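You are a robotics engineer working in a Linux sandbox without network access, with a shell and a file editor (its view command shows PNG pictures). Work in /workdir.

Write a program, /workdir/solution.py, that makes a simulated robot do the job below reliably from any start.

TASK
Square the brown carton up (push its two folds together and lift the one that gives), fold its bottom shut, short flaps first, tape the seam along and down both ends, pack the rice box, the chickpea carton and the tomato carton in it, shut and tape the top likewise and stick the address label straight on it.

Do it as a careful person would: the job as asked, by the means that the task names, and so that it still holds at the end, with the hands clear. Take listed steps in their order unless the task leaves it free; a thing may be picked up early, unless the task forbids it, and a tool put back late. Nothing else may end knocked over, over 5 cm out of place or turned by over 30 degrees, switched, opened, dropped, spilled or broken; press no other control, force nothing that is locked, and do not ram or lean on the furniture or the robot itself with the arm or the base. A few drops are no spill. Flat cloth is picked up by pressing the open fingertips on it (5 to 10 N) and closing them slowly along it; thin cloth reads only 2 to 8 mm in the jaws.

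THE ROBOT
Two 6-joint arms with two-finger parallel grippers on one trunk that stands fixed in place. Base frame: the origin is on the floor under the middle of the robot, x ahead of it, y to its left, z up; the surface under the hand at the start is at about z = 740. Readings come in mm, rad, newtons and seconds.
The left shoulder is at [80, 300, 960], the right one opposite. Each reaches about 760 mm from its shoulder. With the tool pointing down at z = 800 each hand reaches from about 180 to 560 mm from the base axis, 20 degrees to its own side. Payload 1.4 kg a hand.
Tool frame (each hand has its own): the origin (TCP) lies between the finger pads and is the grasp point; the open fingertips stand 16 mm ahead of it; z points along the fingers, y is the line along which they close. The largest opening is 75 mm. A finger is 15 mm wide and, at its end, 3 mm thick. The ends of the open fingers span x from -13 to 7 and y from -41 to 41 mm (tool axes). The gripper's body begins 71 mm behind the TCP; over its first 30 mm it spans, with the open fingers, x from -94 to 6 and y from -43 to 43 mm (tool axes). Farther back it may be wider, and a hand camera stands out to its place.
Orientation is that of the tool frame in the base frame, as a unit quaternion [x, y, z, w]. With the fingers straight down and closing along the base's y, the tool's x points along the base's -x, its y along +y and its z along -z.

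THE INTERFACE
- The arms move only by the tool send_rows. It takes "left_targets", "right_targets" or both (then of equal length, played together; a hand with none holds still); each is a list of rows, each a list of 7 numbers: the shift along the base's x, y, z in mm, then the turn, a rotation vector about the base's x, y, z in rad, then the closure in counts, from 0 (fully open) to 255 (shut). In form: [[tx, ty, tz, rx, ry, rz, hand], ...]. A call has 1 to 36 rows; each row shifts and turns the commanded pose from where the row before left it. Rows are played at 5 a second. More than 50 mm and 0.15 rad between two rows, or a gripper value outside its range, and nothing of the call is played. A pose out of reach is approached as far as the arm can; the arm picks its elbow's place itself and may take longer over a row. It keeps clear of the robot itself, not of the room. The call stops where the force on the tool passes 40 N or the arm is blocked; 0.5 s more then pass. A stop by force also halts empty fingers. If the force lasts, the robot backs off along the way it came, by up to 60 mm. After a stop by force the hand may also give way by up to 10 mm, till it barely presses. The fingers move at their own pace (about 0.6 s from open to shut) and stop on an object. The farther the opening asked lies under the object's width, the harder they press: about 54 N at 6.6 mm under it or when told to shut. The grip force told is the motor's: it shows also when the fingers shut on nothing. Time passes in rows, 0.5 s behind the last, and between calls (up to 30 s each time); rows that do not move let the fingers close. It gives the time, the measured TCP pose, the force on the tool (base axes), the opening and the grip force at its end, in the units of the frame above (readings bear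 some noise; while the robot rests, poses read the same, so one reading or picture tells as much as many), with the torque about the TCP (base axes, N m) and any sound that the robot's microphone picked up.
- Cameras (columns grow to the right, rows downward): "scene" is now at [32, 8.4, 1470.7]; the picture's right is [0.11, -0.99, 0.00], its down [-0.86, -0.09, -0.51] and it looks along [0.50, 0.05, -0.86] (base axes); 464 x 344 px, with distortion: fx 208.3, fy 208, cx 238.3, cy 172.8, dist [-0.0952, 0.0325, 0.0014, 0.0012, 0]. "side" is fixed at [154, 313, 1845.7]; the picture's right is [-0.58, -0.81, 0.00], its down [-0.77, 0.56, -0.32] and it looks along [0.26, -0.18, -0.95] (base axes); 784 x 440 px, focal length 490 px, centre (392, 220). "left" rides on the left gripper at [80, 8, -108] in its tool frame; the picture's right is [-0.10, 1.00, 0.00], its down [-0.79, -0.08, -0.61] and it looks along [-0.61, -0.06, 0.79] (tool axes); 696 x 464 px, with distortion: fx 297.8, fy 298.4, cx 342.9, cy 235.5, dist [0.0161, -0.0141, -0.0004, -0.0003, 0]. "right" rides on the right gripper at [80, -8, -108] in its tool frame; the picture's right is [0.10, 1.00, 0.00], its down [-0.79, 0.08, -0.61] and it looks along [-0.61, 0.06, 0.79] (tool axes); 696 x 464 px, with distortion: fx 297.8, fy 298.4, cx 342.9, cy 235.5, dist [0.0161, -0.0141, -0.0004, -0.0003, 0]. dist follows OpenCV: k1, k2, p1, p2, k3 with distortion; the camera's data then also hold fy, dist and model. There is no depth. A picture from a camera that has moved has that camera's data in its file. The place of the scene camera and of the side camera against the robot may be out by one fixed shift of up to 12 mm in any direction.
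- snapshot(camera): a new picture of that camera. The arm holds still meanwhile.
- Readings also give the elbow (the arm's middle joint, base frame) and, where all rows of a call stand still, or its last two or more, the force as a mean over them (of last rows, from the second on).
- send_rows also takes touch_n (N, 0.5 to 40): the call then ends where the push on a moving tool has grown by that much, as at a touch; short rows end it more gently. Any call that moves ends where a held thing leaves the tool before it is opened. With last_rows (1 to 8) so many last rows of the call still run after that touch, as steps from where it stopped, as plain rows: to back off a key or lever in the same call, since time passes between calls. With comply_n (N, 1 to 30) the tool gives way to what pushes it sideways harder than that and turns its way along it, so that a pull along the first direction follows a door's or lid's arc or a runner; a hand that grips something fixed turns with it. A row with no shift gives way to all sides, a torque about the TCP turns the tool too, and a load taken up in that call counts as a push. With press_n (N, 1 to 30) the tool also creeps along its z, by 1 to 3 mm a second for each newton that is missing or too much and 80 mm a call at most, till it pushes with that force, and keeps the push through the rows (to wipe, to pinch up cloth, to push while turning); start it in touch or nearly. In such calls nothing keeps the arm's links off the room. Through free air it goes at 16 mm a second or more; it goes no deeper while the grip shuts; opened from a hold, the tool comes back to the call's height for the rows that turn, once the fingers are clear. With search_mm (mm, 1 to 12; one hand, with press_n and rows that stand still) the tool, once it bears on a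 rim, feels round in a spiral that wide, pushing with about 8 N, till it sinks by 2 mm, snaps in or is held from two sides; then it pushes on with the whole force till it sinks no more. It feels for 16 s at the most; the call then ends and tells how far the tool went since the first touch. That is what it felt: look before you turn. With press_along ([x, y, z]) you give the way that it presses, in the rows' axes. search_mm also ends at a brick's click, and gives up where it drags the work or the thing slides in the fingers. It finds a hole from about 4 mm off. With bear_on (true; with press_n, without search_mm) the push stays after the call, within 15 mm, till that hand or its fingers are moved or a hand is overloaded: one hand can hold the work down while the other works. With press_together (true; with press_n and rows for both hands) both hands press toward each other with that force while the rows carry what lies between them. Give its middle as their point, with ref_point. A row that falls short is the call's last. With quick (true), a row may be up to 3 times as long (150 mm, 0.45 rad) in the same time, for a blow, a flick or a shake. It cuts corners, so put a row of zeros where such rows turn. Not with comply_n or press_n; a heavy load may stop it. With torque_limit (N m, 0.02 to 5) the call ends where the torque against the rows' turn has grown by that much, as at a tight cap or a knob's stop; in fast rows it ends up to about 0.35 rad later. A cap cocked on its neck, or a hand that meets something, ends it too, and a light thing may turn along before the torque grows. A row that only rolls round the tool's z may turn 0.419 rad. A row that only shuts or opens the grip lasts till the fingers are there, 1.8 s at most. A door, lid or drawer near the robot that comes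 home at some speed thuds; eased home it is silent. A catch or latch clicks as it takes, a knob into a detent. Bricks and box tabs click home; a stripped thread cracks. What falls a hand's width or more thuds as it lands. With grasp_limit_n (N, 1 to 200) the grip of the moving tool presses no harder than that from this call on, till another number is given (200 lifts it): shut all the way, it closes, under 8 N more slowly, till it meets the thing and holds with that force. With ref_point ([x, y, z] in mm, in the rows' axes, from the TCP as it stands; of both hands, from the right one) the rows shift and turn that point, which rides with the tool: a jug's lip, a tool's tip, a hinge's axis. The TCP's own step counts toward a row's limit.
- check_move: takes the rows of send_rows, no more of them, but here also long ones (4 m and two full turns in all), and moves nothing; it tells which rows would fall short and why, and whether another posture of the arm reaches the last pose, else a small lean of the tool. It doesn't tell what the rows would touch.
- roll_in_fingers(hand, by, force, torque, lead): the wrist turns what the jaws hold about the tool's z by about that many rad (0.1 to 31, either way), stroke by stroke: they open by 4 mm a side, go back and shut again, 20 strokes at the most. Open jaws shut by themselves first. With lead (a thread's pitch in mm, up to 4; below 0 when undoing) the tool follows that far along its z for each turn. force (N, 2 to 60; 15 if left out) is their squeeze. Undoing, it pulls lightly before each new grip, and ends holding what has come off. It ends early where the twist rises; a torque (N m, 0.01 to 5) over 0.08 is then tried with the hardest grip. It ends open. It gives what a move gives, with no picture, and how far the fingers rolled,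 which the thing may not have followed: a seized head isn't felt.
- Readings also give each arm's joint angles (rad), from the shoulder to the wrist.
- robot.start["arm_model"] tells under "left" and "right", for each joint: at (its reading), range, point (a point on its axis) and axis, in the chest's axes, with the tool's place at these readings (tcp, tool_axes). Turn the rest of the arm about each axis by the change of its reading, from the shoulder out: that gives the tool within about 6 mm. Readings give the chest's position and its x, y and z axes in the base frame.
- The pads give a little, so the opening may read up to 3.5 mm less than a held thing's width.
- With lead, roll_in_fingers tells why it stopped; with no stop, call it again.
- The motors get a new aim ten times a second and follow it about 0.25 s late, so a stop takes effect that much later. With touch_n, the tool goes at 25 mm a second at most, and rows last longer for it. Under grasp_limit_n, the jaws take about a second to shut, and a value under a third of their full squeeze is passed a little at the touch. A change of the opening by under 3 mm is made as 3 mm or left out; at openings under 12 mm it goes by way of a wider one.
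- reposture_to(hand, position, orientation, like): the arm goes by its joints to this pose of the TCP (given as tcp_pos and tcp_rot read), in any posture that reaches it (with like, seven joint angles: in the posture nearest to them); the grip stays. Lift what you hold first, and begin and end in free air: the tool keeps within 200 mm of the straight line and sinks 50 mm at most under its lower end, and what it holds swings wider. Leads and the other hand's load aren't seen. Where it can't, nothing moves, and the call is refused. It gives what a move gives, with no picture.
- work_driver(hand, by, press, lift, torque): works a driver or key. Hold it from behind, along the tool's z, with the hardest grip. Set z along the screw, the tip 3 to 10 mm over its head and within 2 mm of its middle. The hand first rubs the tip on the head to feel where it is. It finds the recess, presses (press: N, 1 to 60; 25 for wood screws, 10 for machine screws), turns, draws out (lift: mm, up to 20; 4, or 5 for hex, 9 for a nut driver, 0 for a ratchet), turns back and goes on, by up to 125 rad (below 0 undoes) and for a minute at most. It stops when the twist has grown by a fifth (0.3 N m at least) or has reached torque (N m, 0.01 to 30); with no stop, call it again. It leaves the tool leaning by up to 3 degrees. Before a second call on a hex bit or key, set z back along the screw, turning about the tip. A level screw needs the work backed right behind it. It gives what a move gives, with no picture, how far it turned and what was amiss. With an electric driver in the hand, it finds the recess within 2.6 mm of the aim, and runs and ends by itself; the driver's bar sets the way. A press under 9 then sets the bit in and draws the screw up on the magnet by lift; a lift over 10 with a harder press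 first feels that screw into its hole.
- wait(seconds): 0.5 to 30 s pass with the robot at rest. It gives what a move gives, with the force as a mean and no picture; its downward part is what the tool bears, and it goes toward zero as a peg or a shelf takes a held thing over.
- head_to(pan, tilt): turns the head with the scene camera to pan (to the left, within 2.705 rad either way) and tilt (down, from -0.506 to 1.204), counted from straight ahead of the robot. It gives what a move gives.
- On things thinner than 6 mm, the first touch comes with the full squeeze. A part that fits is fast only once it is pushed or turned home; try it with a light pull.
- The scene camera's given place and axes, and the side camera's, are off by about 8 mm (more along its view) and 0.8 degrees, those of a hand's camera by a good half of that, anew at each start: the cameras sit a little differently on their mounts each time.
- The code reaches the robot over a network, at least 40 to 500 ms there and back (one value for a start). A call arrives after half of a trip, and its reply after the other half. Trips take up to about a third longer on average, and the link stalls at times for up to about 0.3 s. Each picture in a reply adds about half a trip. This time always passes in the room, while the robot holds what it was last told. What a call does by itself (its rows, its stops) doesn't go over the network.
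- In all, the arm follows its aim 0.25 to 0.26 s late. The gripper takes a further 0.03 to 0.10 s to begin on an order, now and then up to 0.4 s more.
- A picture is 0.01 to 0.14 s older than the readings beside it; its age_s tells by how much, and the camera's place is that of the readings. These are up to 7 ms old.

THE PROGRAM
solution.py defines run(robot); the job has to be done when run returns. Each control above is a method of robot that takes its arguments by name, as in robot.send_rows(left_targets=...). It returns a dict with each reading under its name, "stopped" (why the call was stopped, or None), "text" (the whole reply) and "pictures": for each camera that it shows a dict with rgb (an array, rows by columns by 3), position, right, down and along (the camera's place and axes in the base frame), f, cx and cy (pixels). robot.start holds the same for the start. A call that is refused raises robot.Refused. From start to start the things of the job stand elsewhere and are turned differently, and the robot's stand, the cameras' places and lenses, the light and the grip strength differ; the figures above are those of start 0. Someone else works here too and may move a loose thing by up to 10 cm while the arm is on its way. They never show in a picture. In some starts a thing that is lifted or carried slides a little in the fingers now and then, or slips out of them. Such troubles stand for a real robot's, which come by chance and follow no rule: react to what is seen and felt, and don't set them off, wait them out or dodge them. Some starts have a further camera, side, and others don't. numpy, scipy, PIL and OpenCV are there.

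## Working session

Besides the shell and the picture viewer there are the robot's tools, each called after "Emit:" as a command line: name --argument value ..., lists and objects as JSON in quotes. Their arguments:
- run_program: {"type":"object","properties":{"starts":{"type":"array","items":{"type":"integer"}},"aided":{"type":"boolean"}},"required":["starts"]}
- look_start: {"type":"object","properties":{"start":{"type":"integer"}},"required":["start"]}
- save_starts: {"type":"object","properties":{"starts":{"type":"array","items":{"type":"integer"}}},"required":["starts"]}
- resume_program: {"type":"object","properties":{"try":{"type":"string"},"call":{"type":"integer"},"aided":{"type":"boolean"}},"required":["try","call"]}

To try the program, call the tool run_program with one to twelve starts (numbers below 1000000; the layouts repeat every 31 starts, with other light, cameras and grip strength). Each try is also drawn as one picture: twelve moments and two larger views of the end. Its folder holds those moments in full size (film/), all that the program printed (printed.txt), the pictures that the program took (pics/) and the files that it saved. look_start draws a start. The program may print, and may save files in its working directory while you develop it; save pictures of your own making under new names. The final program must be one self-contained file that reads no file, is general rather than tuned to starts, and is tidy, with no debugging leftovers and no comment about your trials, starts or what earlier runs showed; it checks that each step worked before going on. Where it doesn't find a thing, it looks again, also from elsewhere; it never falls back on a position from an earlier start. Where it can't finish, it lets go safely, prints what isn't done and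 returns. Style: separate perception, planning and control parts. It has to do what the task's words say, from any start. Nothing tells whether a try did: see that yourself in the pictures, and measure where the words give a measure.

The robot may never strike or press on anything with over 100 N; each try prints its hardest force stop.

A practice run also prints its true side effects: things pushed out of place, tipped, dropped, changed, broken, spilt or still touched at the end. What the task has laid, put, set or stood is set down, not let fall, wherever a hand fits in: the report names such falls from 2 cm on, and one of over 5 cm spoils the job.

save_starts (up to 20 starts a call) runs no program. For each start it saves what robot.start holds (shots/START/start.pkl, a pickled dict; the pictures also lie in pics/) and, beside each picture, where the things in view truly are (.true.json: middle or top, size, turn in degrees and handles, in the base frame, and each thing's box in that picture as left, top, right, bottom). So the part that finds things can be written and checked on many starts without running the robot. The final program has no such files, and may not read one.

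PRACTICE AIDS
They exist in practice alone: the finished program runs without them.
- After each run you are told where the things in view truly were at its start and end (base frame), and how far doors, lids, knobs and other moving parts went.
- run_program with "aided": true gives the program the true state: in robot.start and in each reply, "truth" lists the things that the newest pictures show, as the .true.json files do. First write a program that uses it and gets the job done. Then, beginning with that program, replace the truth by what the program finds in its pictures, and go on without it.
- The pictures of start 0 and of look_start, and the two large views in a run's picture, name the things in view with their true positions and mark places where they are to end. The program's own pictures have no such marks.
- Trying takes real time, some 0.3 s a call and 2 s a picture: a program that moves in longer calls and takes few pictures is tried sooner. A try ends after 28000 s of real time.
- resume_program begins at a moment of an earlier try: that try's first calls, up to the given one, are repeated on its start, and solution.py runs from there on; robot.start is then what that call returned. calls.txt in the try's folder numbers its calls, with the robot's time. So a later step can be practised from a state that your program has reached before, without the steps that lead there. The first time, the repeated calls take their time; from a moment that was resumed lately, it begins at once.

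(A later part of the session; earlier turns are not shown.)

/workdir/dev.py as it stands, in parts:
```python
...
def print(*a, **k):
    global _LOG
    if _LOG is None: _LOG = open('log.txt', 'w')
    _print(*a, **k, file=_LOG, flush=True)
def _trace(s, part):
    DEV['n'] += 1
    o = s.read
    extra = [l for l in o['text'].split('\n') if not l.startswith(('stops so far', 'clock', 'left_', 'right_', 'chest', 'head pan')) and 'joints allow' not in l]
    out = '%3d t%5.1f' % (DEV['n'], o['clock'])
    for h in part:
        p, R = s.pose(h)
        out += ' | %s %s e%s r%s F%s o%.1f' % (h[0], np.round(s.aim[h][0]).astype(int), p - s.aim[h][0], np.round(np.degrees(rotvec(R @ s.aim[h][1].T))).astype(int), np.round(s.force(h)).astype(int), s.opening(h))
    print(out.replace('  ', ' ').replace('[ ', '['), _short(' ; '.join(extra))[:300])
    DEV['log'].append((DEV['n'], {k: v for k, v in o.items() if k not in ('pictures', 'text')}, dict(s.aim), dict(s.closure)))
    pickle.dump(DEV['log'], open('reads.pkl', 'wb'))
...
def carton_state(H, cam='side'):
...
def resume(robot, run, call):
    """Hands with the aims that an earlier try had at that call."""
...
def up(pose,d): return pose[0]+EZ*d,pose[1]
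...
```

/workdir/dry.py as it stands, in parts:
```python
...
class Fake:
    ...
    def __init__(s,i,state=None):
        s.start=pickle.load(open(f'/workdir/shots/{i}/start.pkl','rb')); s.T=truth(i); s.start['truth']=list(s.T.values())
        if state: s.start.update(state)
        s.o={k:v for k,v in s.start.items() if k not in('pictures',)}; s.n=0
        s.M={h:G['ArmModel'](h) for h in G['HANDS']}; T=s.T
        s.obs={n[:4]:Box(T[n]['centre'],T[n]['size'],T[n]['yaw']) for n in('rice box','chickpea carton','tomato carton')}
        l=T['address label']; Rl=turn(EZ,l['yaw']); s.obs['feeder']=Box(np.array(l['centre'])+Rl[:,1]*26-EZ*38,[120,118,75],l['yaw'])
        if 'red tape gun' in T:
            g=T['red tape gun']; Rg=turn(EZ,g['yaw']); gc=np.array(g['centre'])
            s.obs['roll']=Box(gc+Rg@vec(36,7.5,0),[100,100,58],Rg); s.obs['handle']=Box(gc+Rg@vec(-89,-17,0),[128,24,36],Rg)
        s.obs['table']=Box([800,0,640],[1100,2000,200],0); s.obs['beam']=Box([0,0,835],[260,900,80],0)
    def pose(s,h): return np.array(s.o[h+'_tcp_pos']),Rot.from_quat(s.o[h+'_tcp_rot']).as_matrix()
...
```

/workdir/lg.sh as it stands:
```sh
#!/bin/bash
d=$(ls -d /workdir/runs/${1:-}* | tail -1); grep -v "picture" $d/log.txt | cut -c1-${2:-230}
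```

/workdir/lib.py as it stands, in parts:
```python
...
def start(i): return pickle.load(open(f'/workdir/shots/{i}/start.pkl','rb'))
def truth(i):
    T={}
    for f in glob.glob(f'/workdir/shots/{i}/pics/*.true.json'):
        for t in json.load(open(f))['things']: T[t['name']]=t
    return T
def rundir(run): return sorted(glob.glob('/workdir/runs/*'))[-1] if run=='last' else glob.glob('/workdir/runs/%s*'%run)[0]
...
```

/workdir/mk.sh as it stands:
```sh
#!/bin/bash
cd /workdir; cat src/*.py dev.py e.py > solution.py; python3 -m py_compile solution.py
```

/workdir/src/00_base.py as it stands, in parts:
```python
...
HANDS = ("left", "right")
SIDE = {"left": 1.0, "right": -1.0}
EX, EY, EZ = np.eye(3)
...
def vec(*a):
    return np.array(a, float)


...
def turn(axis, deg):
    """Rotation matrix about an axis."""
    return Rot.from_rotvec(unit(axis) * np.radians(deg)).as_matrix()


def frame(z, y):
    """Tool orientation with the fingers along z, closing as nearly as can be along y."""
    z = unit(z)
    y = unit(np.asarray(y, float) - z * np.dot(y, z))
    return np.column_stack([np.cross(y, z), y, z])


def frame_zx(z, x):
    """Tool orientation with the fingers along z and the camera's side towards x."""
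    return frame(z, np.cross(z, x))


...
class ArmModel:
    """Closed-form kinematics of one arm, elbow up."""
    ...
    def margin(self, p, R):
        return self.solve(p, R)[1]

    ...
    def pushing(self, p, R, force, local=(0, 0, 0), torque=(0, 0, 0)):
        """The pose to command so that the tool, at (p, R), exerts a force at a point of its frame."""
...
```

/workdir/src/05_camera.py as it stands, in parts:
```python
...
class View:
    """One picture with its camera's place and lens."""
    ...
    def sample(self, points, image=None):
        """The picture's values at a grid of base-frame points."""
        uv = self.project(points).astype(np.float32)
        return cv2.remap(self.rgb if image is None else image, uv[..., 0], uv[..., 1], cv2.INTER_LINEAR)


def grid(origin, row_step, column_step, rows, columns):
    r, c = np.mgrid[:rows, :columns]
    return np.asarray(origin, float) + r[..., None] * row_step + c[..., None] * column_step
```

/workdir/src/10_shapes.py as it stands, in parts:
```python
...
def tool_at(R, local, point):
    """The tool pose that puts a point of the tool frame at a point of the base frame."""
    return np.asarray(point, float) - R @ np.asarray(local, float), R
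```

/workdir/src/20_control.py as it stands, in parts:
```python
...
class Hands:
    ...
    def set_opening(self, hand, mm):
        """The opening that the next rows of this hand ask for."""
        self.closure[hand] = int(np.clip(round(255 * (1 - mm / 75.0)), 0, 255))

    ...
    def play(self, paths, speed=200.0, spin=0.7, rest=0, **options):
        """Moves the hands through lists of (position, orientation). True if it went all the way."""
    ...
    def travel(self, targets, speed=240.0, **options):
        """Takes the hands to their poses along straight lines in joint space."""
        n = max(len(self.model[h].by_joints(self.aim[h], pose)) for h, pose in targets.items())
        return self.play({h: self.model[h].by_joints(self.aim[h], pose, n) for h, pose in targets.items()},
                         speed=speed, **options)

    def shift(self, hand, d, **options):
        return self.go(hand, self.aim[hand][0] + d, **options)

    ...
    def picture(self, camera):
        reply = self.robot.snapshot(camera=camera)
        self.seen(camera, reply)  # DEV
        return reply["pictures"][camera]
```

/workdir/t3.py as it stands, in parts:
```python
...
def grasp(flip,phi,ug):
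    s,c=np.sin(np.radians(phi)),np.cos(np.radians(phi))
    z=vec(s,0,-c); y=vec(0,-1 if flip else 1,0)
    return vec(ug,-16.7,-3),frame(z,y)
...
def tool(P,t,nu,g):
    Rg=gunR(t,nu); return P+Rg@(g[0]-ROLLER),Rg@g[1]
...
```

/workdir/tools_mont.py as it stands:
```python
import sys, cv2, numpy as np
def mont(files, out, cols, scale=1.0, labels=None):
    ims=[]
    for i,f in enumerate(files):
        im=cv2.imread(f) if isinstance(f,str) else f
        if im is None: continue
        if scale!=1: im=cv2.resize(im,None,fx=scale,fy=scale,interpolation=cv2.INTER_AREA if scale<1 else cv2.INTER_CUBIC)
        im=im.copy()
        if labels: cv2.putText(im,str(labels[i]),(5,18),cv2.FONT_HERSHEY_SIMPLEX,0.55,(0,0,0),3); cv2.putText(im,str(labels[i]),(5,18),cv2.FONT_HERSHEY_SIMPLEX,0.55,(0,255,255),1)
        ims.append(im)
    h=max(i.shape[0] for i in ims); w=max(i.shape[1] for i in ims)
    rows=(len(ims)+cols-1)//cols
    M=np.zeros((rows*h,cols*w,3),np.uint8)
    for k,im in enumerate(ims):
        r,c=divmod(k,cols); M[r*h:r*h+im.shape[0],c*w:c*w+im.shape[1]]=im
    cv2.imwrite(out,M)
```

```bash
cd /workdir; ./lg.sh; python3 - <<'E'
import glob,cv2,numpy as np
from lib import *
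d=rundir('last'); fs=sorted(glob.glob(d+'/p*left.jpg')); ims=[cv2.imread(f)[120:330,230:470] for f in fs]
while len(ims)%5: ims.append(ims[0]*0)
cv2.imwrite('v/a.png',cv2.resize(np.vstack([np.hstack(ims[i:i+5]) for i in range(0,len(ims),5)]),None,fx=1.3,fy=1.3))
E
```

```text
 77 t115.3 | l [250 200 1080] e[0.9 -1.3 1.1] r[0 0 0] F[0 0 1] o0.0 
 78 t119.1 | l [390 -79 918] e[-1.2 -0.1 3.1] r[0 0 0] F[1 -1 0] o0.0 
 79 t120.5 | r [628 -365 1001] e[-2.8  0.7 -24.2] r[1 5 0] F[0 0 -4] o21.9 
    roller [ 622.7 -330.7  790.5] [-0.5, 0.0, -4.0] [0.09, -0.01, 0.03]
 81 t122.6 | r [629 -365 976] e[-1.3  0.3 -23.2] r[1 5 -1] F[0 0 -4] o21.9 
    roller [ 624.4 -331.1  766.4] [-0.4, 0.3, -3.7] [0.12, 0.01, -0.01]
 82 t124.4 | r [623 -365 944] e[2.3 0.5 5.6] r[1 -2 0] F[0 0 2] o21.9 
    roller [ 622.3 -332.   762.4] [-0.4, 0.1, 2.0] [0.28, 0.03, 0.05]
 84 t126.4 | r [623 -335 943] e[2.1 -1.3 6.7] r[1 -2 -1] F[2 0 1] o21.9 
    roller [ 623.  -304.5  762.9] [1.8, -0.4, 0.8] [0.27, -0.17, -0.02]
 86 t128.7 | r [623 -295 943] e[4.3 -1.  7.8] r[0 -3 -1] F[0 0 0] o21.9 
    roller [ 625.4 -266.2  763.1] [0.2, -0.2, 0.4] [0.18, -0.06, 0.01]
 88 t131.3 | r [628 -294 1001] e[-1.2 -0.6 -23.3] r[0 4 -1] F[0 0 -5] o21.9 
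    roller [ 625.9 -263.   791.1] [0.1, -0.1, -4.7] [0.09, -0.03, 0.02]
 90 t133.8 | r [628 -254 1001] e[-0.7  0.9 -22.7] r[0 4 0] F[0 1 -3] o21.9 
    roller [ 626.7 -220.   791.6] [-0.1, 0.9, -3.2] [0.12, -0.04, 0.02]
 92 t136.2 | r [628 -213 1001] e[0.1 -0.2 -21.4] r[-1 4 0] F[-3 0 -4] o21.9 
    roller [ 627.9 -180.6  792.4] [-3.1, 0.1, -4.2] [0.12, 0.0, 0.01]
 94 t139.7 | r [628 -302 959] e[-1.4 -1.7 -23.4] r[-1 5 -1] F[-1 0 -3] o21.9 
    roller [ 624.7 -182.   790.3] [-0.7, -0.5, -3.1] [-0.03, -0.01, -0.02]
 96 t142.5 | r [628 -332 903] e[-0.8 -1.1 -22.5] r[-2 5 -1] F[-1 0 -3] o21.9 
    roller [ 624.2 -161.3  799.3] [-1.1, 0.1, -3.3] [-0.19, -0.07, -0.03]
    gun true ([627.0, -306.0, 827.0], 91.0, 88, [[628.0, -371.0, 897.0]]) read [ 622.1 -305.8  840.4] [ 621.1 -373.3  909.4] []
```

View /workdir/v/a.png

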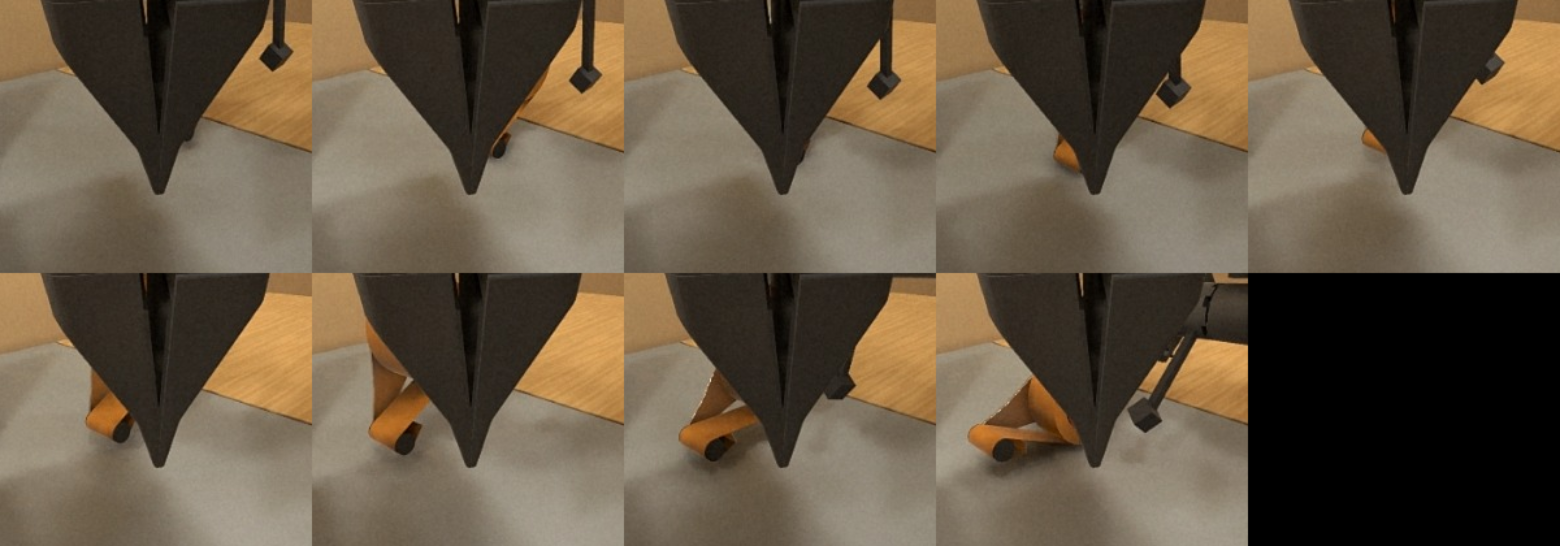

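```bash
cd /workdir
cat > e.py <<'E'
def run(robot):
    H=resume(robot,'015',60); TIP=vec(1,0,16)
    c=vec(466,89,917); yaw=-108
    a=-turn(EZ,yaw)[:,0]; b=np.cross(a,EZ); L,M=H.model['left'],H.model['right']
    RL=frame(-EZ+0.5*b-0.4*a,a); RR=frame(-EZ+1.0*b+0.3*a,a)
    hinge=c-b*50-EZ*4-a*60
    def at(th,r=62,off=4): 
        t=np.radians(th); d=-b*np.cos(t)-EZ*np.sin(t); n=-b*np.sin(t)+EZ*np.cos(t); return tool_at(RR,TIP,hinge+d*r+n*off)
    H.shift('right',EZ*50)
    P=tool_at(RL,TIP,c+a*70)
    H.travel({'left':up(tool_at(RL,TIP,c+a*200),60)}); H.play({'left':[up(P,40)],'right':[at(0,62,50)]})
    H.play({'left':[L.pushing(*P,-EZ*6,TIP)]},speed=50); carton_state(H)
    for top in (45,90,135):
        H.play({'right':[at(th) for th in range(0,top+1,15)]},speed=80,rest=2); print(top); carton_state(H)
        if top==90: H.picture('scene')
        H.play({'right':[at(th) for th in range(top,-1,-15)]+[at(0,62,20)]},speed=60); carton_state(H)
        if top==90: H.picture('scene')
E
./mk.sh;  python3 dry.py 11 015 60
```

```text
calls 19 t 106.60000000000001
```

Emit:
resume_program --try "015_start11" --call 60 --aided true

```text
start 11: the program ran to its end; ended at 114 s after 19 calls; force stops 0; side effects: kit carton back is still touched; picture: runs/018_start11/film.png
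truly, at the start (base frame, mm): brown carton middle [470.0, 98.0, 742.0], turned -111.0 degrees; rice box middle [381.0, 443.0, 760.0], turned -113.0 degrees; brown carton inside top [428.0, 114.0, 828.0], turned -111.0 degrees; chickpea carton middle [451.0, 305.0, 761.0], turned -19.0 degrees; tomato carton middle [362.0, -436.0, 759.0], turned -179.0 degrees; address label middle [592.0, 394.0, 815.0], turned -65.0 degrees; brown carton back bottom flap middle [322.0, -28.0, 752.0], turned to 0.0 degrees (shut 90.0, open 0.0); brown carton right bottom flap middle [313.0, -62.0, 745.0], turned to -0.0 degrees (shut 90.0, open 0.0); brown carton back wall middle [410.0, -61.0, 752.0], turned to 178.0 degrees (shut 90.0, open 0.0); brown carton front bottom flap middle [382.0, 131.0, 742.0], turned to 0.0 degrees (shut 90.0, open 0.0); brown carton back top flap middle [498.0, -94.0, 752.0], turned to 0.0 degrees (shut 90.0, open 0.0); brown carton left bottom flap middle [398.0, 163.0, 749.0], turned to 0.0 degrees (shut 90.0, open 0.0); brown carton left wall middle [482.0, 131.0, 749.0], turned to 2.0 degrees (shut 90.0, open 0.0); red tape gun middle [493.0, -269.0, 769.0], turned -7.0 degrees; brown carton front top flap middle [557.0, 66.0, 742.0], turned to 0.0 degrees (shut 90.0, open 0.0); brown carton left top flap middle [566.0, 100.0, 749.0], turned to 0.0 degrees (shut 90.0, open 0.0)
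truly, at the end (base frame, mm): brown carton middle [527.0, 123.0, 743.0], turned -76.0 degrees; rice box middle [381.0, 443.0, 760.0], turned -113.0 degrees; brown carton inside top [481.0, 111.0, 829.0], turned -76.0 degrees; chickpea carton middle [461.0, 566.0, 761.0], turned 21.0 degrees; tomato carton middle [362.0, -436.0, 759.0], turned -179.0 degrees; address label middle [592.0, 394.0, 815.0], turned -65.0 degrees; brown carton back wall middle [528.0, 97.0, 915.0], turned to 98.6 degrees (shut 90.0, open 0.0); brown carton back bottom flap middle [445.0, 76.0, 888.0], turned to 34.7 degrees (shut 90.0, open 0.0); brown carton left wall middle [498.0, 228.0, 830.0], turned to 81.4 degrees (shut 90.0, open 0.0); brown carton left bottom flap middle [411.0, 206.0, 827.0], turned to 0.0 degrees (shut 90.0, open 0.0); brown carton back top flap middle [619.0, 120.0, 918.0], turned to 0.0 degrees (shut 90.0, open 0.0); brown carton left top flap middle [585.0, 250.0, 833.0], turned to 0.0 degrees (shut 90.0, open 0.0); brown carton right bottom flap middle [470.0, -32.0, 826.0], turned to -3.0 degrees (shut 90.0, open 0.0); brown carton front bottom flap middle [436.0, 100.0, 742.0], turned to 2.0 degrees (shut 90.0, open 0.0); brown carton right wall middle [557.0, -8.0, 829.0], turned to 81.4 degrees (shut 90.0, open 0.0); brown carton front top flap middle [618.0, 146.0, 747.0], turned to 0.1 degrees (shut 90.0, open 0.0)
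truly, parts that move: brown carton back bottom flap turns from 90 (shut) to 0 (open) degrees: 0 at the start, 0 to 64.1 on the way, 34.7 at the end; brown carton right bottom flap turns from 90 (shut) to 0 (open) degrees: -0 at the start, -5.6 to -0 on the way, -3 at the end; brown carton back wall turns from 90 (shut) to 0 (open) degrees: 178 at the start, 94.2 to 178 on the way, 98.6 at the end; brown carton front bottom flap turns from 90 (shut) to 0 (open) degrees: 0 at the start, 0 to 2 on the way, 2 at the end; brown carton back top flap turns from 90 (shut) to 0 (open) degrees: 0 at the start, 0 to 0 on the way, 0 at the end; brown carton left bottom flap turns from 90 (shut) to 0 (open) degrees: 0 at the start, 0 to 0 on the way, 0 at the end; brown carton left wall turns from 90 (shut) to 0 (open) degrees: 2 at the start, 2 to 85.8 on the way, 81.4 at the end; brown carton front top flap turns from 90 (shut) to 0 (open) degrees: 0 at the start, 0 to 0.1 on the way, 0.1 at the end
```

```bash
cd /workdir; ./lg.sh
```

```text
 61 t 79.5 | r [410 -62 988] e[2.7 -3.9 -3.8] r[-1 0 0] F[0 0 0] o0.0 
 62 t 82.3 | l [524 286 991] e[0.9 -0.1 -0.3] r[0 0 0] F[-3 0 -1] o0.0 
 63 t 84.8 | l [484 163 971] e[0.1 -0.9 -1.1] r[0 0 0] F[2 0 0] o0.0 | r [330 67 975] e[0.6 -2. -3.5] r[-1 0 0] F[0 1 0] o0.0 
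 64 t 86.6 | l [478 168 923] e[-1. -6.  5.6] r[-2 0 -1] F[-1 0 6] o0.0 
     bbf=0 btf=0 bw=96 fbf=0 ftf=0 lbf=0 ltf=0 lw=83 rbf=0 rw=83 | inside [427 114 828] y-108 t | 
 66 t 90.0 | r [345 62 884] e[6.2 -0.5 9.3] r[-1 -3 -1] F[-5 -1 11] o0.0 
45
     bbf=53 btf=0 bw=95 fbf=0 lbf=0 ltf=0 lw=84 rbf=-3 rtf=0 rw=84 | inside [427 114 828] y-108 t | 
 68 t 93.1 | r [330 67 945] e[2.5 -1.8 -2.7] r[-1 -1 0] F[-1 -2 -1] o0.0 
     bbf=26 btf=0 bw=96 fbf=0 ftf=0 lbf=0 ltf=0 lw=83 rbf=-1 rw=83 | inside [428 114 828] y-108 t | 
 70 t 97.4 | r [385 49 863] e[1.9 1.2 3.7] r[0 -1 0] F[-3 0 5] o0.0 
90
     bbf=64 btf=0 bw=95 fbf=0 lbf=0 ltf=0 lw=84 rbf=-5 rtf=0 rw=84 | inside [452 109 828] y-96 t | 
 73 t102.0 | r [330 67 945] e[0.9 -1.7 -2.9] r[-1 0 0] F[0 0 0] o0.0 
     bbf=33 btf=0 bw=95 fbf=0 ftf=0 lbf=0 ltf=0 lw=84 rbf=-1 rw=84 | inside [452 109 828] y-96 t | 
 76 t107.9 | r [428 35 878] e[-1.7 -3.3 -2.1] r[-1 0 0] F[-2 -2 0] o0.0 
135
     bbf=46 btf=0 bw=98 fbf=1 ftf=0 lbf=0 ltf=0 lw=81 rbf=-5 rtf=0 rw=81 | 
 78 t113.3 | r [330 67 945] e[1.1 -0.9 -3.5] r[-1 0 0] F[0 0 0] o0.0 
     bbf=34 btf=0 bw=98 fbf=2 ftf=0 lbf=0 ltf=0 lw=81 rbf=-3 rw=81 | inside [481 111 829] y-76 t | 
```

```bash
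cd /workdir
cat > t4.py <<'E'
from lib import *
import itertools
M={h:ArmModel(h) for h in HANDS}
def clamp(h,c,a,p,al,inward,off=0):
    b=np.cross(a,EZ); s=SIDE[h]; d=b*np.sin(np.radians(p))+EZ*np.cos(np.radians(p))
    z=-s*a*np.cos(np.radians(al))+d*np.sin(np.radians(al))
    R=frame_zx(z,-d*inward)
    return tool_at(R,vec(0,0,16),c+s*a*123+d*off)
for al,inward in itertools.product((15,25,35,45),(1,-1)):
    out=[]
    for p0 in (80,90,100,110):
        row=[]
        for nm,p,z in (('side',p0,828),('mid',p0+45,925),('up',p0+90,876),('down',p0+90,795)):
            m=[min(M[h].margin(*clamp(h,vec(x,0,z),EY,p,al,inward)) for h in HANDS) for x in range(300,700,10)]
            ok=[x for x,v in zip(range(300,700,10),m) if v>0.08]
            row.append('%s %s'%(nm,(ok[0],ok[-1]) if ok else '-'))
        print(al,inward,p0,*row)
E
python3 t4.py; python3 - <<'E'
from lib import *
import numpy as np
for i in range(31):
    T=truth(i); print(i,*['%s(%d,%d,%d)'%(n.split()[0][:4] if 'gun' not in n else 'gun',*T[n]['centre'][:2],T[n]['yaw']) for n in ('brown carton','red tape gun','tomato carton','chickpea carton','rice box','address label') if n in T])
E
```

```text
15 1 80 side (550, 640) mid (300, 640) up (300, 590) down (300, 580)
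15 1 90 side (490, 640) mid (300, 630) up (300, 570) down (300, 570)
15 1 100 side (430, 640) mid (300, 620) up (300, 560) down (300, 550)
15 1 110 side (360, 640) mid (300, 610) up (300, 540) down (300, 540)
15 -1 80 side (630, 690) mid (320, 690) up (300, 610) down (300, 610)
15 -1 90 side (580, 690) mid (300, 690) up (300, 580) down (300, 590)
15 -1 100 side (520, 690) mid (300, 670) up (300, 550) down (300, 560)
15 -1 110 side (450, 690) mid (300, 640) up (300, 520) down (300, 530)
25 1 80 side (580, 670) mid (300, 670) up (300, 600) down (300, 590)
25 1 90 side (530, 670) mid (300, 660) up (300, 580) down (300, 580)
25 1 100 side (460, 680) mid (300, 640) up (300, 560) down (300, 560)
25 1 110 side (400, 680) mid (300, 620) up (300, 530) down (300, 540)
25 -1 80 side (650, 690) mid (330, 690) up (300, 610) down (300, 620)
25 -1 90 side (600, 690) mid (300, 690) up (300, 580) down (300, 590)
25 -1 100 side (540, 690) mid (300, 680) up (300, 540) down (300, 550)
25 -1 110 side (470, 690) mid (300, 650) up (300, 500) down (300, 520)
35 1 80 side (610, 690) mid (300, 690) up (300, 600) down (300, 600)
35 1 90 side (560, 690) mid (300, 680) up (300, 580) down (300, 580)
35 1 100 side (490, 690) mid (300, 660) up (300, 550) down (300, 560)
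35 1 110 side (420, 690) mid (300, 630) up (300, 520) down (300, 530)
35 -1 80 side (670, 690) mid (330, 690) up (300, 610) down (300, 620)
35 -1 90 side (630, 690) mid (300, 690) up (300, 570) down (300, 590)
35 -1 100 side (560, 690) mid (300, 690) up (300, 530) down (300, 550)
35 -1 110 side (490, 690) mid (300, 650) up (300, 490) down (300, 510)
45 1 80 side (640, 690) mid (310, 690) up (300, 600) down (300, 610)
45 1 90 side (590, 690) mid (300, 690) up (300, 570) down (300, 580)
45 1 100 side (520, 690) mid (300, 670) up (300, 550) down (300, 550)
45 1 110 side (450, 690) mid (300, 640) up (300, 500) down (300, 520)
45 -1 80 side (690, 690) mid (320, 690) up (300, 600) down (300, 620)
45 -1 90 side (640, 690) mid (300, 690) up (300, 560) down (300, 580)
45 -1 100 side (570, 690) mid (300, 690) up (300, 520) down (300, 540)
45 -1 110 side (490, 690) mid (300, 650) up (300, 470) down (300, 500)
0 brow(349,141,-77) gun(491,-219,7) toma(418,-387,99) chic(375,377,-141) rice(352,550,-122) addr(545,368,-123)
1 brow(352,139,-68) gun(515,-240,-9) toma(396,-405,-32) chic(274,347,90) rice(414,442,145) addr(552,356,-106)
2 brow(475,154,-92) gun(466,-206,2) toma(433,-401,-43) chic(364,338,-162) rice(379,538,-77) addr(528,469,-87)
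3 brow(481,167,-76) gun(514,-251,2) toma(554,-406,161) chic(455,362,11) rice(457,514,-101) addr(583,406,-94)
4 brow(465,107,-90) gun(494,-277,0) toma(433,-404,-91) chic(453,309,-15) rice(395,490,48) addr(570,358,-90)
5 brow(442,-9,-84) toma(405,-550,141) chic(429,188,-163) rice(426,395,-98) addr(659,227,-99)
6 brow(447,113,-77) toma(505,-454,26) chic(458,344,64) rice(458,475,-9) addr(680,339,-105)
7 brow(425,41,-62) gun(543,-302,-1) toma(361,-480,-93) chic(382,233,11) rice(390,379,98) addr(583,266,-81)
8 brow(524,119,-90) gun(552,-242,-4) toma(451,-393,164) chic(489,337,-74) rice(455,478,22) addr(649,341,-67)
9 brow(501,55,-85) gun(583,-340,12) toma(519,-503,-177) chic(510,291,-141) rice(412,443,-109) addr(689,317,-101)
10 brow(368,50,-87) gun(421,-304,-7) toma(395,-460,-93) chic(351,266,180) rice(384,401,-133) addr(538,325,-73)
11 brow(470,98,-111) gun(493,-269,-7) toma(362,-436,-179) chic(451,305,-19) rice(381,443,-113) addr(592,394,-65)
12 brow(454,13,-95) gun(483,-352,6) toma(359,-538,-109) chic(449,214,-7) rice(439,341,-151) addr(608,245,-110)
13 brow(517,27,-90) gun(584,-359,-11) toma(520,-559,117) chic(527,207,175) rice(477,326,-51) addr(734,218,-55)
14 brow(457,103,-86) toma(452,-457,-31) chic(366,315,-6) rice(414,457,92) addr(542,345,-61)
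15 brow(518,178,-82) gun(522,-190,8) toma(511,-324,-173) chic(414,358,-6) rice(374,452,-170) addr(584,454,-101)
16 brow(364,56,-79) gun(443,-368,-2) toma(357,-562,72) chic(459,298,107) rice(329,274,-136) addr(577,229,-101)
17 brow(431,8,-93) gun(471,-356,12) toma(423,-521,-170) chic(378,179,-3) rice(438,331,9) addr(618,220,-95)
18 brow(407,-79,-65) gun(503,-429,1) toma(414,-560,146) chic(462,138,8) rice(382,315,99) addr(504,272,-89)
19 brow(465,7,-90) gun(494,-377,0) toma(390,-547,-129) chic(410,175,12) rice(364,353,-29) addr(570,258,-90)
20 brow(498,-26,-85) gun(556,-405,7) toma(335,-531,114) chic(424,209,163) rice(381,338,3) addr(658,221,-88)
21 brow(475,42,-95) gun(471,-345,-13) toma(356,-520,80) chic(481,252,6) rice(429,337,175) addr(635,267,-123)
22 brow(506,90,-83) gun(517,-261,-14) toma(485,-436,-102) chic(478,285,11) rice(521,387,-166) addr(674,339,-94)
23 brow(438,2,-90) toma(440,-492,-17) chic(414,197,-1) rice(480,380,-14) addr(639,257,-129)
24 brow(442,89,-84) gun(542,-264,-5) toma(401,-453,43) chic(384,294,23) rice(411,440,-60) addr(606,314,-94)
25 brow(415,57,-90) gun(444,-327,0) toma(363,-470,-106) chic(383,301,18) rice(338,437,72) addr(520,308,-90)
26 brow(423,56,-82) gun(408,-299,2) toma(335,-463,-138) chic(351,290,156) rice(349,397,175) addr(564,332,-73)
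27 brow(445,70,-96) gun(500,-306,-1) toma(357,-454,-117) chic(436,277,-101) rice(494,433,-75) addr(571,268,-101)
28 brow(483,121,-84) toma(459,-484,90) chic(430,322,8) rice(471,448,-110) addr(669,275,-60)
29 gun(544,-277,0) toma(499,-459,177) chic(492,279,-161) rice(481,478,-51) addr(620,358,-90)
30 brow(406,-41,-91) gun(481,-393,-11) toma(375,-556,-50) chic(488,154,158) rice(463,277,-21) addr(629,171,-93)
```

```bash
cd /workdir; python3 - <<'E'
from lib import *
ims=[]
for i in range(0,30):
    s=start(i); v=View(s['pictures']['side']); g=grid(vec(950,850,740),vec(-6,0,0),vec(0,-6,0),135,284)
    im=v.sample(g)[:,:,::-1].copy(); cv2.putText(im,str(i),(3,14),0,0.5,(0,0,255),1); ims.append(im)
cv2.imwrite('v/a.png',np.vstack([np.hstack(ims[i:i+5]) for i in range(0,30,5)]))
E
```

```text
(no output)
```

View /workdir/v/a.png

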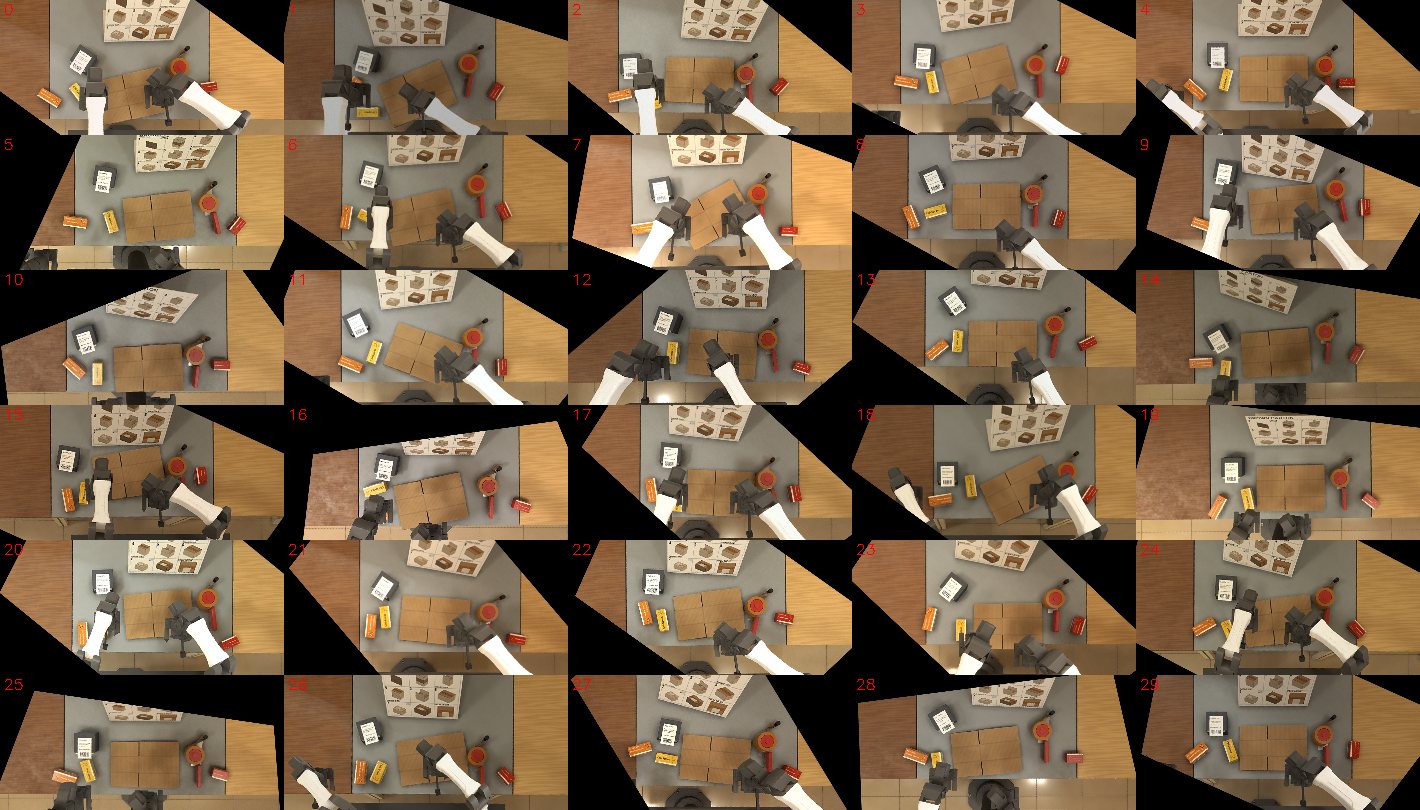

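```bash
cd /workdir
cat > t5.py <<'E'
from t3 import *
M=ArmModel('right')
for phi in (0,20):
  g=grasp(1,phi,-45)
  for psi in (90,105,120,135):
    t=turn(EZ,psi)[:,0]; print('phi',phi,'psi',psi)
    for cx in (420,470,520):
        row=[]
        for cy in (-200,-150,-100,-50,0,50,100):
            m=9
            for H in (930,846):
                c=vec(cx,cy,H)
                for s,d,nu in ((-132,-45,-110),(-120,12,-110),(40,12,-100),(120,12,-45),(132,-45,-25),(132,-45,-60)):
                    m=min(m,M.margin(*tool(c+t*s+EZ*d,t,nu,g)))
            row.append(m)
        print('  ',cx,' '.join('%5.2f'%m for m in row))
E
python3 t5.py
```

```text
phi 0 psi 90
   420  0.26  0.19  0.13 -0.05 -0.52 -1.00 -1.48
   470  0.30  0.27  0.23 -0.23 -0.69 -1.15 -1.62
   520  0.36  0.33  0.00 -0.44 -0.88 -1.34 -1.80
phi 0 psi 105
   420  0.21  0.31  0.29  0.28  0.19 -0.30 -0.79
   470  0.26  0.37  0.35  0.34  0.07 -0.41 -0.89
   520  0.33  0.46  0.43  0.38 -0.09 -0.55 -1.03
phi 0 psi 120
   420 -0.04  0.10  0.25  0.38  0.37  0.38  0.01
   470 -0.00  0.14  0.27  0.42  0.47  0.43 -0.06
   520  0.06  0.19  0.32  0.46  0.57  0.32 -0.16
phi 0 psi 135
   420 -0.37 -0.17 -0.01  0.13  0.28  0.43  0.55
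   470 -0.33 -0.15  0.01  0.15  0.29  0.44  0.61
   520 -0.25 -0.10  0.05  0.18  0.32  0.47  0.46
phi 20 psi 90
   420  0.15 -0.21 -0.79 -1.37 -1.95 -2.51 -3.07
   470  0.21 -0.19 -0.71 -1.25 -1.81 -2.37 -2.93
   520  0.12 -0.33 -0.80 -1.29 -1.80 -2.32 -2.86
phi 20 psi 105
   420  0.24  0.22  0.20 -0.18 -0.69 -1.20 -1.72
   470  0.33  0.30  0.27 -0.20 -0.69 -1.19 -1.69
   520  0.42  0.38  0.15 -0.31 -0.79 -1.27 -1.75
phi 20 psi 120
   420  0.34  0.33  0.31  0.30  0.28 -0.21 -0.70
   470  0.46  0.44  0.41  0.39  0.26 -0.23 -0.72
   520  0.11  0.28  0.41  0.48  0.17 -0.31 -0.79
phi 20 psi 135
   420  0.13  0.36  0.44  0.44  0.45  0.45  0.25
   470 -0.22 -0.01  0.14  0.23  0.27  0.25  0.18
   520 -0.59 -0.40 -0.27 -0.19 -0.16 -0.17 -0.23
```

```bash
cd /workdir; cat >> dev.py <<'E'
TIP=vec(1,0,16)
def clampR(h,p,al):
    # in carton frame: x along seam (to the left), y, z: p measured from +z toward b=cross(x,z)
    s=SIDE[h]; d=np.cross(EX,EZ)*np.sin(np.radians(p))+EZ*np.cos(np.radians(p))
    return frame_zx(-s*EX*np.cos(np.radians(al))+d*np.sin(np.radians(al)),-d)
def cframe(psi,tip):
    # carton frame: x along the seam at heading psi; tipped forward by tip deg
    return turn(EZ,psi)@turn(EX,tip)
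def clamp_pose(H,h,c,Rc,p,al,out=0,F=0):
    s=SIDE[h]; R=Rc@clampR(h,p,al); P=tool_at(R,TIP,c+Rc[:,0]*s*(123+out))
    return H.model[h].pushing(*P,-s*F*Rc[:,0],TIP) if F else P
def tip(H,h): return H.pose(h)[0]+H.pose(h)[1]@TIP
def flaps(H):
    T=carton_state(H)
    for n in ('brown carton','brown carton back wall','brown carton left wall','brown carton right wall'):
        if n in T: print('       ',n[6:],T[n]['centre'],T[n].get('yaw',''),T[n].get('tilt',''),T[n].get('axis',''))
    return T
E
cat > e.py <<'E'
def run(robot):
    H=resume(robot,'015',60)
    c0=vec(468,95,828); c1=vec(440,-60,876); ps0,ps1=72,100; p={'left':110,'right':100}; al={'left':35,'right':25}
    def at(c,psi,tp,out=0,F=0): return {h:clamp_pose(H,h,c,cframe(psi,tp),p[h],al[h],out,F) for h in HANDS}
    def run_(seq,**k): H.play({h:[s[h] for s in seq] for h in HANDS},**k)
    for h in HANDS: H.set_opening(h,75)
    H.shift('right',vec(0,-60,20))
    A=at(c0,ps0,0,40); H.travel({h:up(A[h],100) for h in HANDS}); run_([A,at(c0,ps0,0,10)],speed=120)
    run_([at(c0,ps0,0,0,3),at(c0,ps0,0,0,8)],speed=40,rest=1); flaps(H); H.picture('left'); H.picture('right')
    print(tip(H,'left'),tip(H,'right'))
    run_([at(c0+EZ*60,ps0,0,0,8)],speed=80); flaps(H)
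    seq=[at(c0+(c1-c0)*k+EZ*(60*(1-k)+30*k+40*np.sin(np.pi*k)),ps0+(ps1-ps0)*k,90*k,0,8) for k in np.linspace(0,1,10)[1:]]
    run_(seq[:4],speed=100,spin=0.5); H.picture('scene'); run_(seq[4:],speed=100,spin=0.5); flaps(H); H.picture('scene')
    run_([at(c1-EZ*2,ps1,90,0,8)],speed=40,rest=1); flaps(H)
    run_([at(c1-EZ*2,ps1,90,0,0),at(c1,ps1,90,30)],speed=40); flaps(H); H.picture('scene')
E
./mk.sh;  python3 dry.py 11 015 60
```

```text
3 {'right REACH': ((-0.34), 4, [0.28, 1.05, 2.5, -1.88, 2.11, 1.67], [411.0, -73.0, 826.0]), 'left feeder': (-6, 4), 'left chic': (-10, 5)}
4 {'left chic': (-10, 0), 'right REACH': ((-0.26), 0, [0.37, 1.04, 2.43, -1.8, 2.02, 1.68], [421.0, -39.0, 827.0])}
8 {'left chic': (1, 0), 'right REACH': ((-0.21), 0, [0.39, 0.97, 2.44, -1.75, 2.02, 1.68], [419.0, -31.0, 844.0])}
12 {'left REACH': ((-0.15), 9, [-0.19, 0.47, 1.99, 0.46, 0.54, -2.21], [418.0, 69.0, 921.0]), 'right REACH': ((-0.21), 9, [-0.13, 1.12, 1.0, 1.74, 2.57, 0.96], [467.0, -191.0, 913.0])}
15 {'left REACH': ((-0.15), 5, [-0.19, 0.55, 2.02, 0.35, 0.54, -2.21], [418.0, 69.0, 889.0]), 'right REACH': ((-0.19), 0, [-0.13, 1.14, 1.0, 1.73, 2.57, 0.96], [467.0, -191.0, 906.0])}
17 {'left REACH': ((-0.15), 1, [-0.18, 0.55, 2.02, 0.38, 0.58, -2.21], [417.0, 74.0, 882.0]), 'right REACH': ((-0.26), 5, [-0.2, 1.26, 0.86, 1.79, 2.51, 0.88], [473.0, -226.0, 879.0])}
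calls 19 t 95.50000000000001
```

```bash
cd /workdir; cat > t6.py <<'E'
from lib import *
import itertools
M={h:ArmModel(h) for h in HANDS}; TIP=vec(1,0,16)
def clampR(h,p,al,inw):
    s=SIDE[h]; d=np.cross(EX,EZ)*np.sin(np.radians(p))+EZ*np.cos(np.radians(p))
    return frame_zx(-s*EX*np.cos(np.radians(al))+d*np.sin(np.radians(al)),-d*inw)
def cframe(psi,tip): return turn(EZ,psi)@turn(EX,tip)
def best(h,poses):
    out=[]
    for p,al,inw in itertools.product(range(70,141,10),(10,15,20,25,30,35,42),(1,-1)):
        if al>35 and inw==1: continue
        R0=clampR(h,p,al,inw)
        m=min(M[h].margin(*tool_at(cframe(ps,tp)@R0,TIP,c+cframe(ps,tp)[:,0]*SIDE[h]*(123+o))) for c,ps,tp in poses for o in (0,25))
        out.append((round(float(m),2),p,al,inw))
    return max(out)
if __name__=='__main__':
  for c0,ps0 in ((vec(468,95,828),72),(vec(468,0,828),90),(vec(520,0,828),90),(vec(440,0,828),90)):
    for c1,ps1 in ((vec(440,0,876),90),(vec(440,-100,876),90),(vec(440,-60,876),100),(vec(420,-80,876),105),(vec(420,-40,876),115)):
        print(c0,ps0,c1,ps1,*[best(h,[(c0,ps0,0),(c1,ps1,90)]) for h in HANDS])
E
python3 t6.py
```

```text
[468.  95. 828.] 72 [440.   0. 876.] 90 (0.16, 110, 35, 1) (-0.02, 130, 20, 1)
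[468.  95. 828.] 72 [ 440. -100.  876.] 90 (0.1, 130, 35, 1) (-0.09, 110, 42, -1)
[468.  95. 828.] 72 [440. -60. 876.] 100 (0.03, 100, 42, -1) (-0.27, 110, 35, 1)
[468.  95. 828.] 72 [420. -80. 876.] 105 (0.03, 100, 42, -1) (-0.29, 100, 42, -1)
[468.  95. 828.] 72 [420. -40. 876.] 115 (0.03, 100, 42, -1) (-0.52, 90, 42, -1)
[468.   0. 828.] 90 [440.   0. 876.] 90 (0.32, 110, 25, 1) (0.32, 110, 25, 1)
[468.   0. 828.] 90 [ 440. -100.  876.] 90 (0.36, 120, 30, -1) (0.06, 100, 30, 1)
[468.   0. 828.] 90 [440. -60. 876.] 100 (0.42, 130, 35, -1) (-0.06, 100, 35, 1)
[468.   0. 828.] 90 [420. -80. 876.] 105 (0.5, 130, 42, -1) (-0.17, 90, 30, 1)
[468.   0. 828.] 90 [420. -40. 876.] 115 (0.51, 130, 42, -1) (-0.46, 80, 35, 1)
[520.   0. 828.] 90 [440.   0. 876.] 90 (0.33, 110, 30, 1) (0.33, 110, 30, 1)
[520.   0. 828.] 90 [ 440. -100.  876.] 90 (0.41, 120, 30, -1) (0.15, 100, 35, 1)
[520.   0. 828.] 90 [440. -60. 876.] 100 (0.5, 120, 42, -1) (0.02, 90, 30, 1)
[520.   0. 828.] 90 [420. -80. 876.] 105 (0.52, 120, 42, -1) (-0.05, 90, 35, 1)
[520.   0. 828.] 90 [420. -40. 876.] 115 (0.52, 120, 42, -1) (-0.26, 80, 35, 1)
[440.   0. 828.] 90 [440.   0. 876.] 90 (0.26, 110, 25, 1) (0.26, 110, 25, 1)
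[440.   0. 828.] 90 [ 440. -100.  876.] 90 (0.29, 130, 25, -1) (0.01, 100, 25, 1)
[440.   0. 828.] 90 [440. -60. 876.] 100 (0.42, 130, 35, -1) (-0.1, 100, 35, 1)
[440.   0. 828.] 90 [420. -80. 876.] 105 (0.43, 130, 35, -1) (-0.23, 100, 35, 1)
[440.   0. 828.] 90 [420. -40. 876.] 115 (0.44, 130, 35, -1) (-0.48, 90, 35, 1)
```

```bash
cd /workdir; cat >> dev.py <<'E'
import itertools
def carry(H,A,B,F=8,lift=40,check=True):
    (c0,ps0,t0),(c1,ps1,t1)=A,B; sel={}
    way=[(c0+(c1-c0)*k+EZ*(lift+(abs(t1-t0)/90*40)*np.sin(np.pi*k)),ps0+(ps1-ps0)*k,t0+(t1-t0)*k) for k in np.linspace(0,1,7)]
    for h in HANDS:
        sel[h]=max((round(min([H.model[h].margin(*clamp_pose(H,h,c,cframe(ps,tp),p-t0,al,o)) for (c,ps,tp),o in [(A,0),(A,30),(B,0),(B,30),(way[3],0)]]+[0.3]),2),-abs(al-25),p,al) for p in range(90,211,10) for al in (15,20,25,30,35))
    print('carry',sel)
    def at(c,psi,tp,out=0,F=0): return {h:clamp_pose(H,h,c,cframe(psi,tp),sel[h][2]-t0,sel[h][3],out,F) for h in HANDS}
    def run_(seq,**k): H.play({h:[s[h] for s in seq] for h in HANDS},**k)
    for h in HANDS: H.set_opening(h,75)
    P=at(*A,40); H.travel({h:up(P[h],40) for h in HANDS}); run_([P,at(*A,10)],speed=120)
    run_([at(*A,0,3),at(*A,0,F)],speed=40,rest=1)
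    if check: flaps(H); print(tip(H,'left'),tip(H,'right'))
    run_([at(*w,0,F) for w in way],speed=100,spin=0.5)
    if check: flaps(H)
    run_([at(c1-EZ*2,ps1,t1,0,F)],speed=40,rest=1)
    run_([at(c1-EZ*2,ps1,t1,0,0),at(*B,25),{h:up(P,40) for h,P in at(*B,40).items()}],speed=60); flaps(H)
E
cat > e.py <<'E'
def run(robot):
    H=resume(robot,'015',60)
    H.shift('right',vec(-20,-60,20))
    H.travel({'left':up(clamp_pose(H,'left',vec(468,95,828),cframe(72,0),150,30,40),100)})
    carry(H,(vec(468,95,828),72,0),(vec(480,0,828),90,0))
    carry(H,(vec(480,0,828),90,0),(vec(440,0,876),90,90))
    H.picture('scene')
E
./mk.sh;  python3 dry.py 11 015 60; grep carry /tmp/dry/log.txt
```

```text
2 {'left REACH': ((-0.48), 17, [0.26, 1.43, 0.24, 2.02, 0.53, -0.38], [517.0, 263.0, 934.0])}
3 {'left REACH': ((-0.37), 0, [0.26, 1.42, 0.24, 1.91, 0.53, -0.37], [528.0, 266.0, 924.0]), 'left feeder': (0, 12)}
4 {'left chic': (-10, 3), 'left feeder': (-7, 1)}
5 {'left chic': (-10, 3), 'right REACH': ((0.03), 3, [0.41, 0.81, 2.47, -1.36, 2.01, 2.03], [421.0, -29.0, 838.0])}
7 {'left chic': (0, 0), 'right REACH': ((0.03), 2, [0.41, 0.62, 2.51, -1.21, 2.01, 2.03], [420.0, -29.0, 878.0]), 'right roll': (0, 9)}
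9 {'right roll': (-14, 6)}
10 {'right roll': (-20, 3), 'left chic': (-1, 3)}
12 {'right roll': (-4, 1)}
13 {'left chic': (-9, 1), 'right roll': (-35, 1)}
14 {'right roll': (-26, 0)}
16 {'right roll': (-12, 0)}
calls 21 t 109.19999999999999
carry {'left': (0.3, -10, 130, 35), 'right': (np.float64(0.01), -5, 130, 30)}
carry {'left': (0.3, 0, 110, 25), 'right': (0.3, 0, 110, 25)}
```

```bash
cd /workdir; python3 - <<'E'
s=open('dry.py').read()
s=s.replace("        if state: s.start.update(state)\n","""        if state: s.start.update(state)
        for o in os.environ.get('OBS','').split():
            n,v=o.split(':'); v=[float(x) for x in v.split(',')]
            for k,t in s.T.items():
                if n in k: t['centre'][:2]=v[:2]; t['yaw']=v[2]
""")
open('dry.py','w').write(s)
E
sed -i "/H.travel({'left':up(clamp_pose/d" e.py; ./mk.sh; OBS="gun:541,-340,-6 chick:461,566,21" python3 dry.py 11 015 60
```

```text
3 {'left feeder': (-7, 1)}
4 {'right REACH': ((0.03), 3, [0.41, 0.81, 2.47, -1.36, 2.01, 2.03], [421.0, -29.0, 838.0])}
6 {'right REACH': ((0.03), 2, [0.41, 0.62, 2.51, -1.21, 2.01, 2.03], [420.0, -29.0, 878.0])}
calls 20 t 104.5
```

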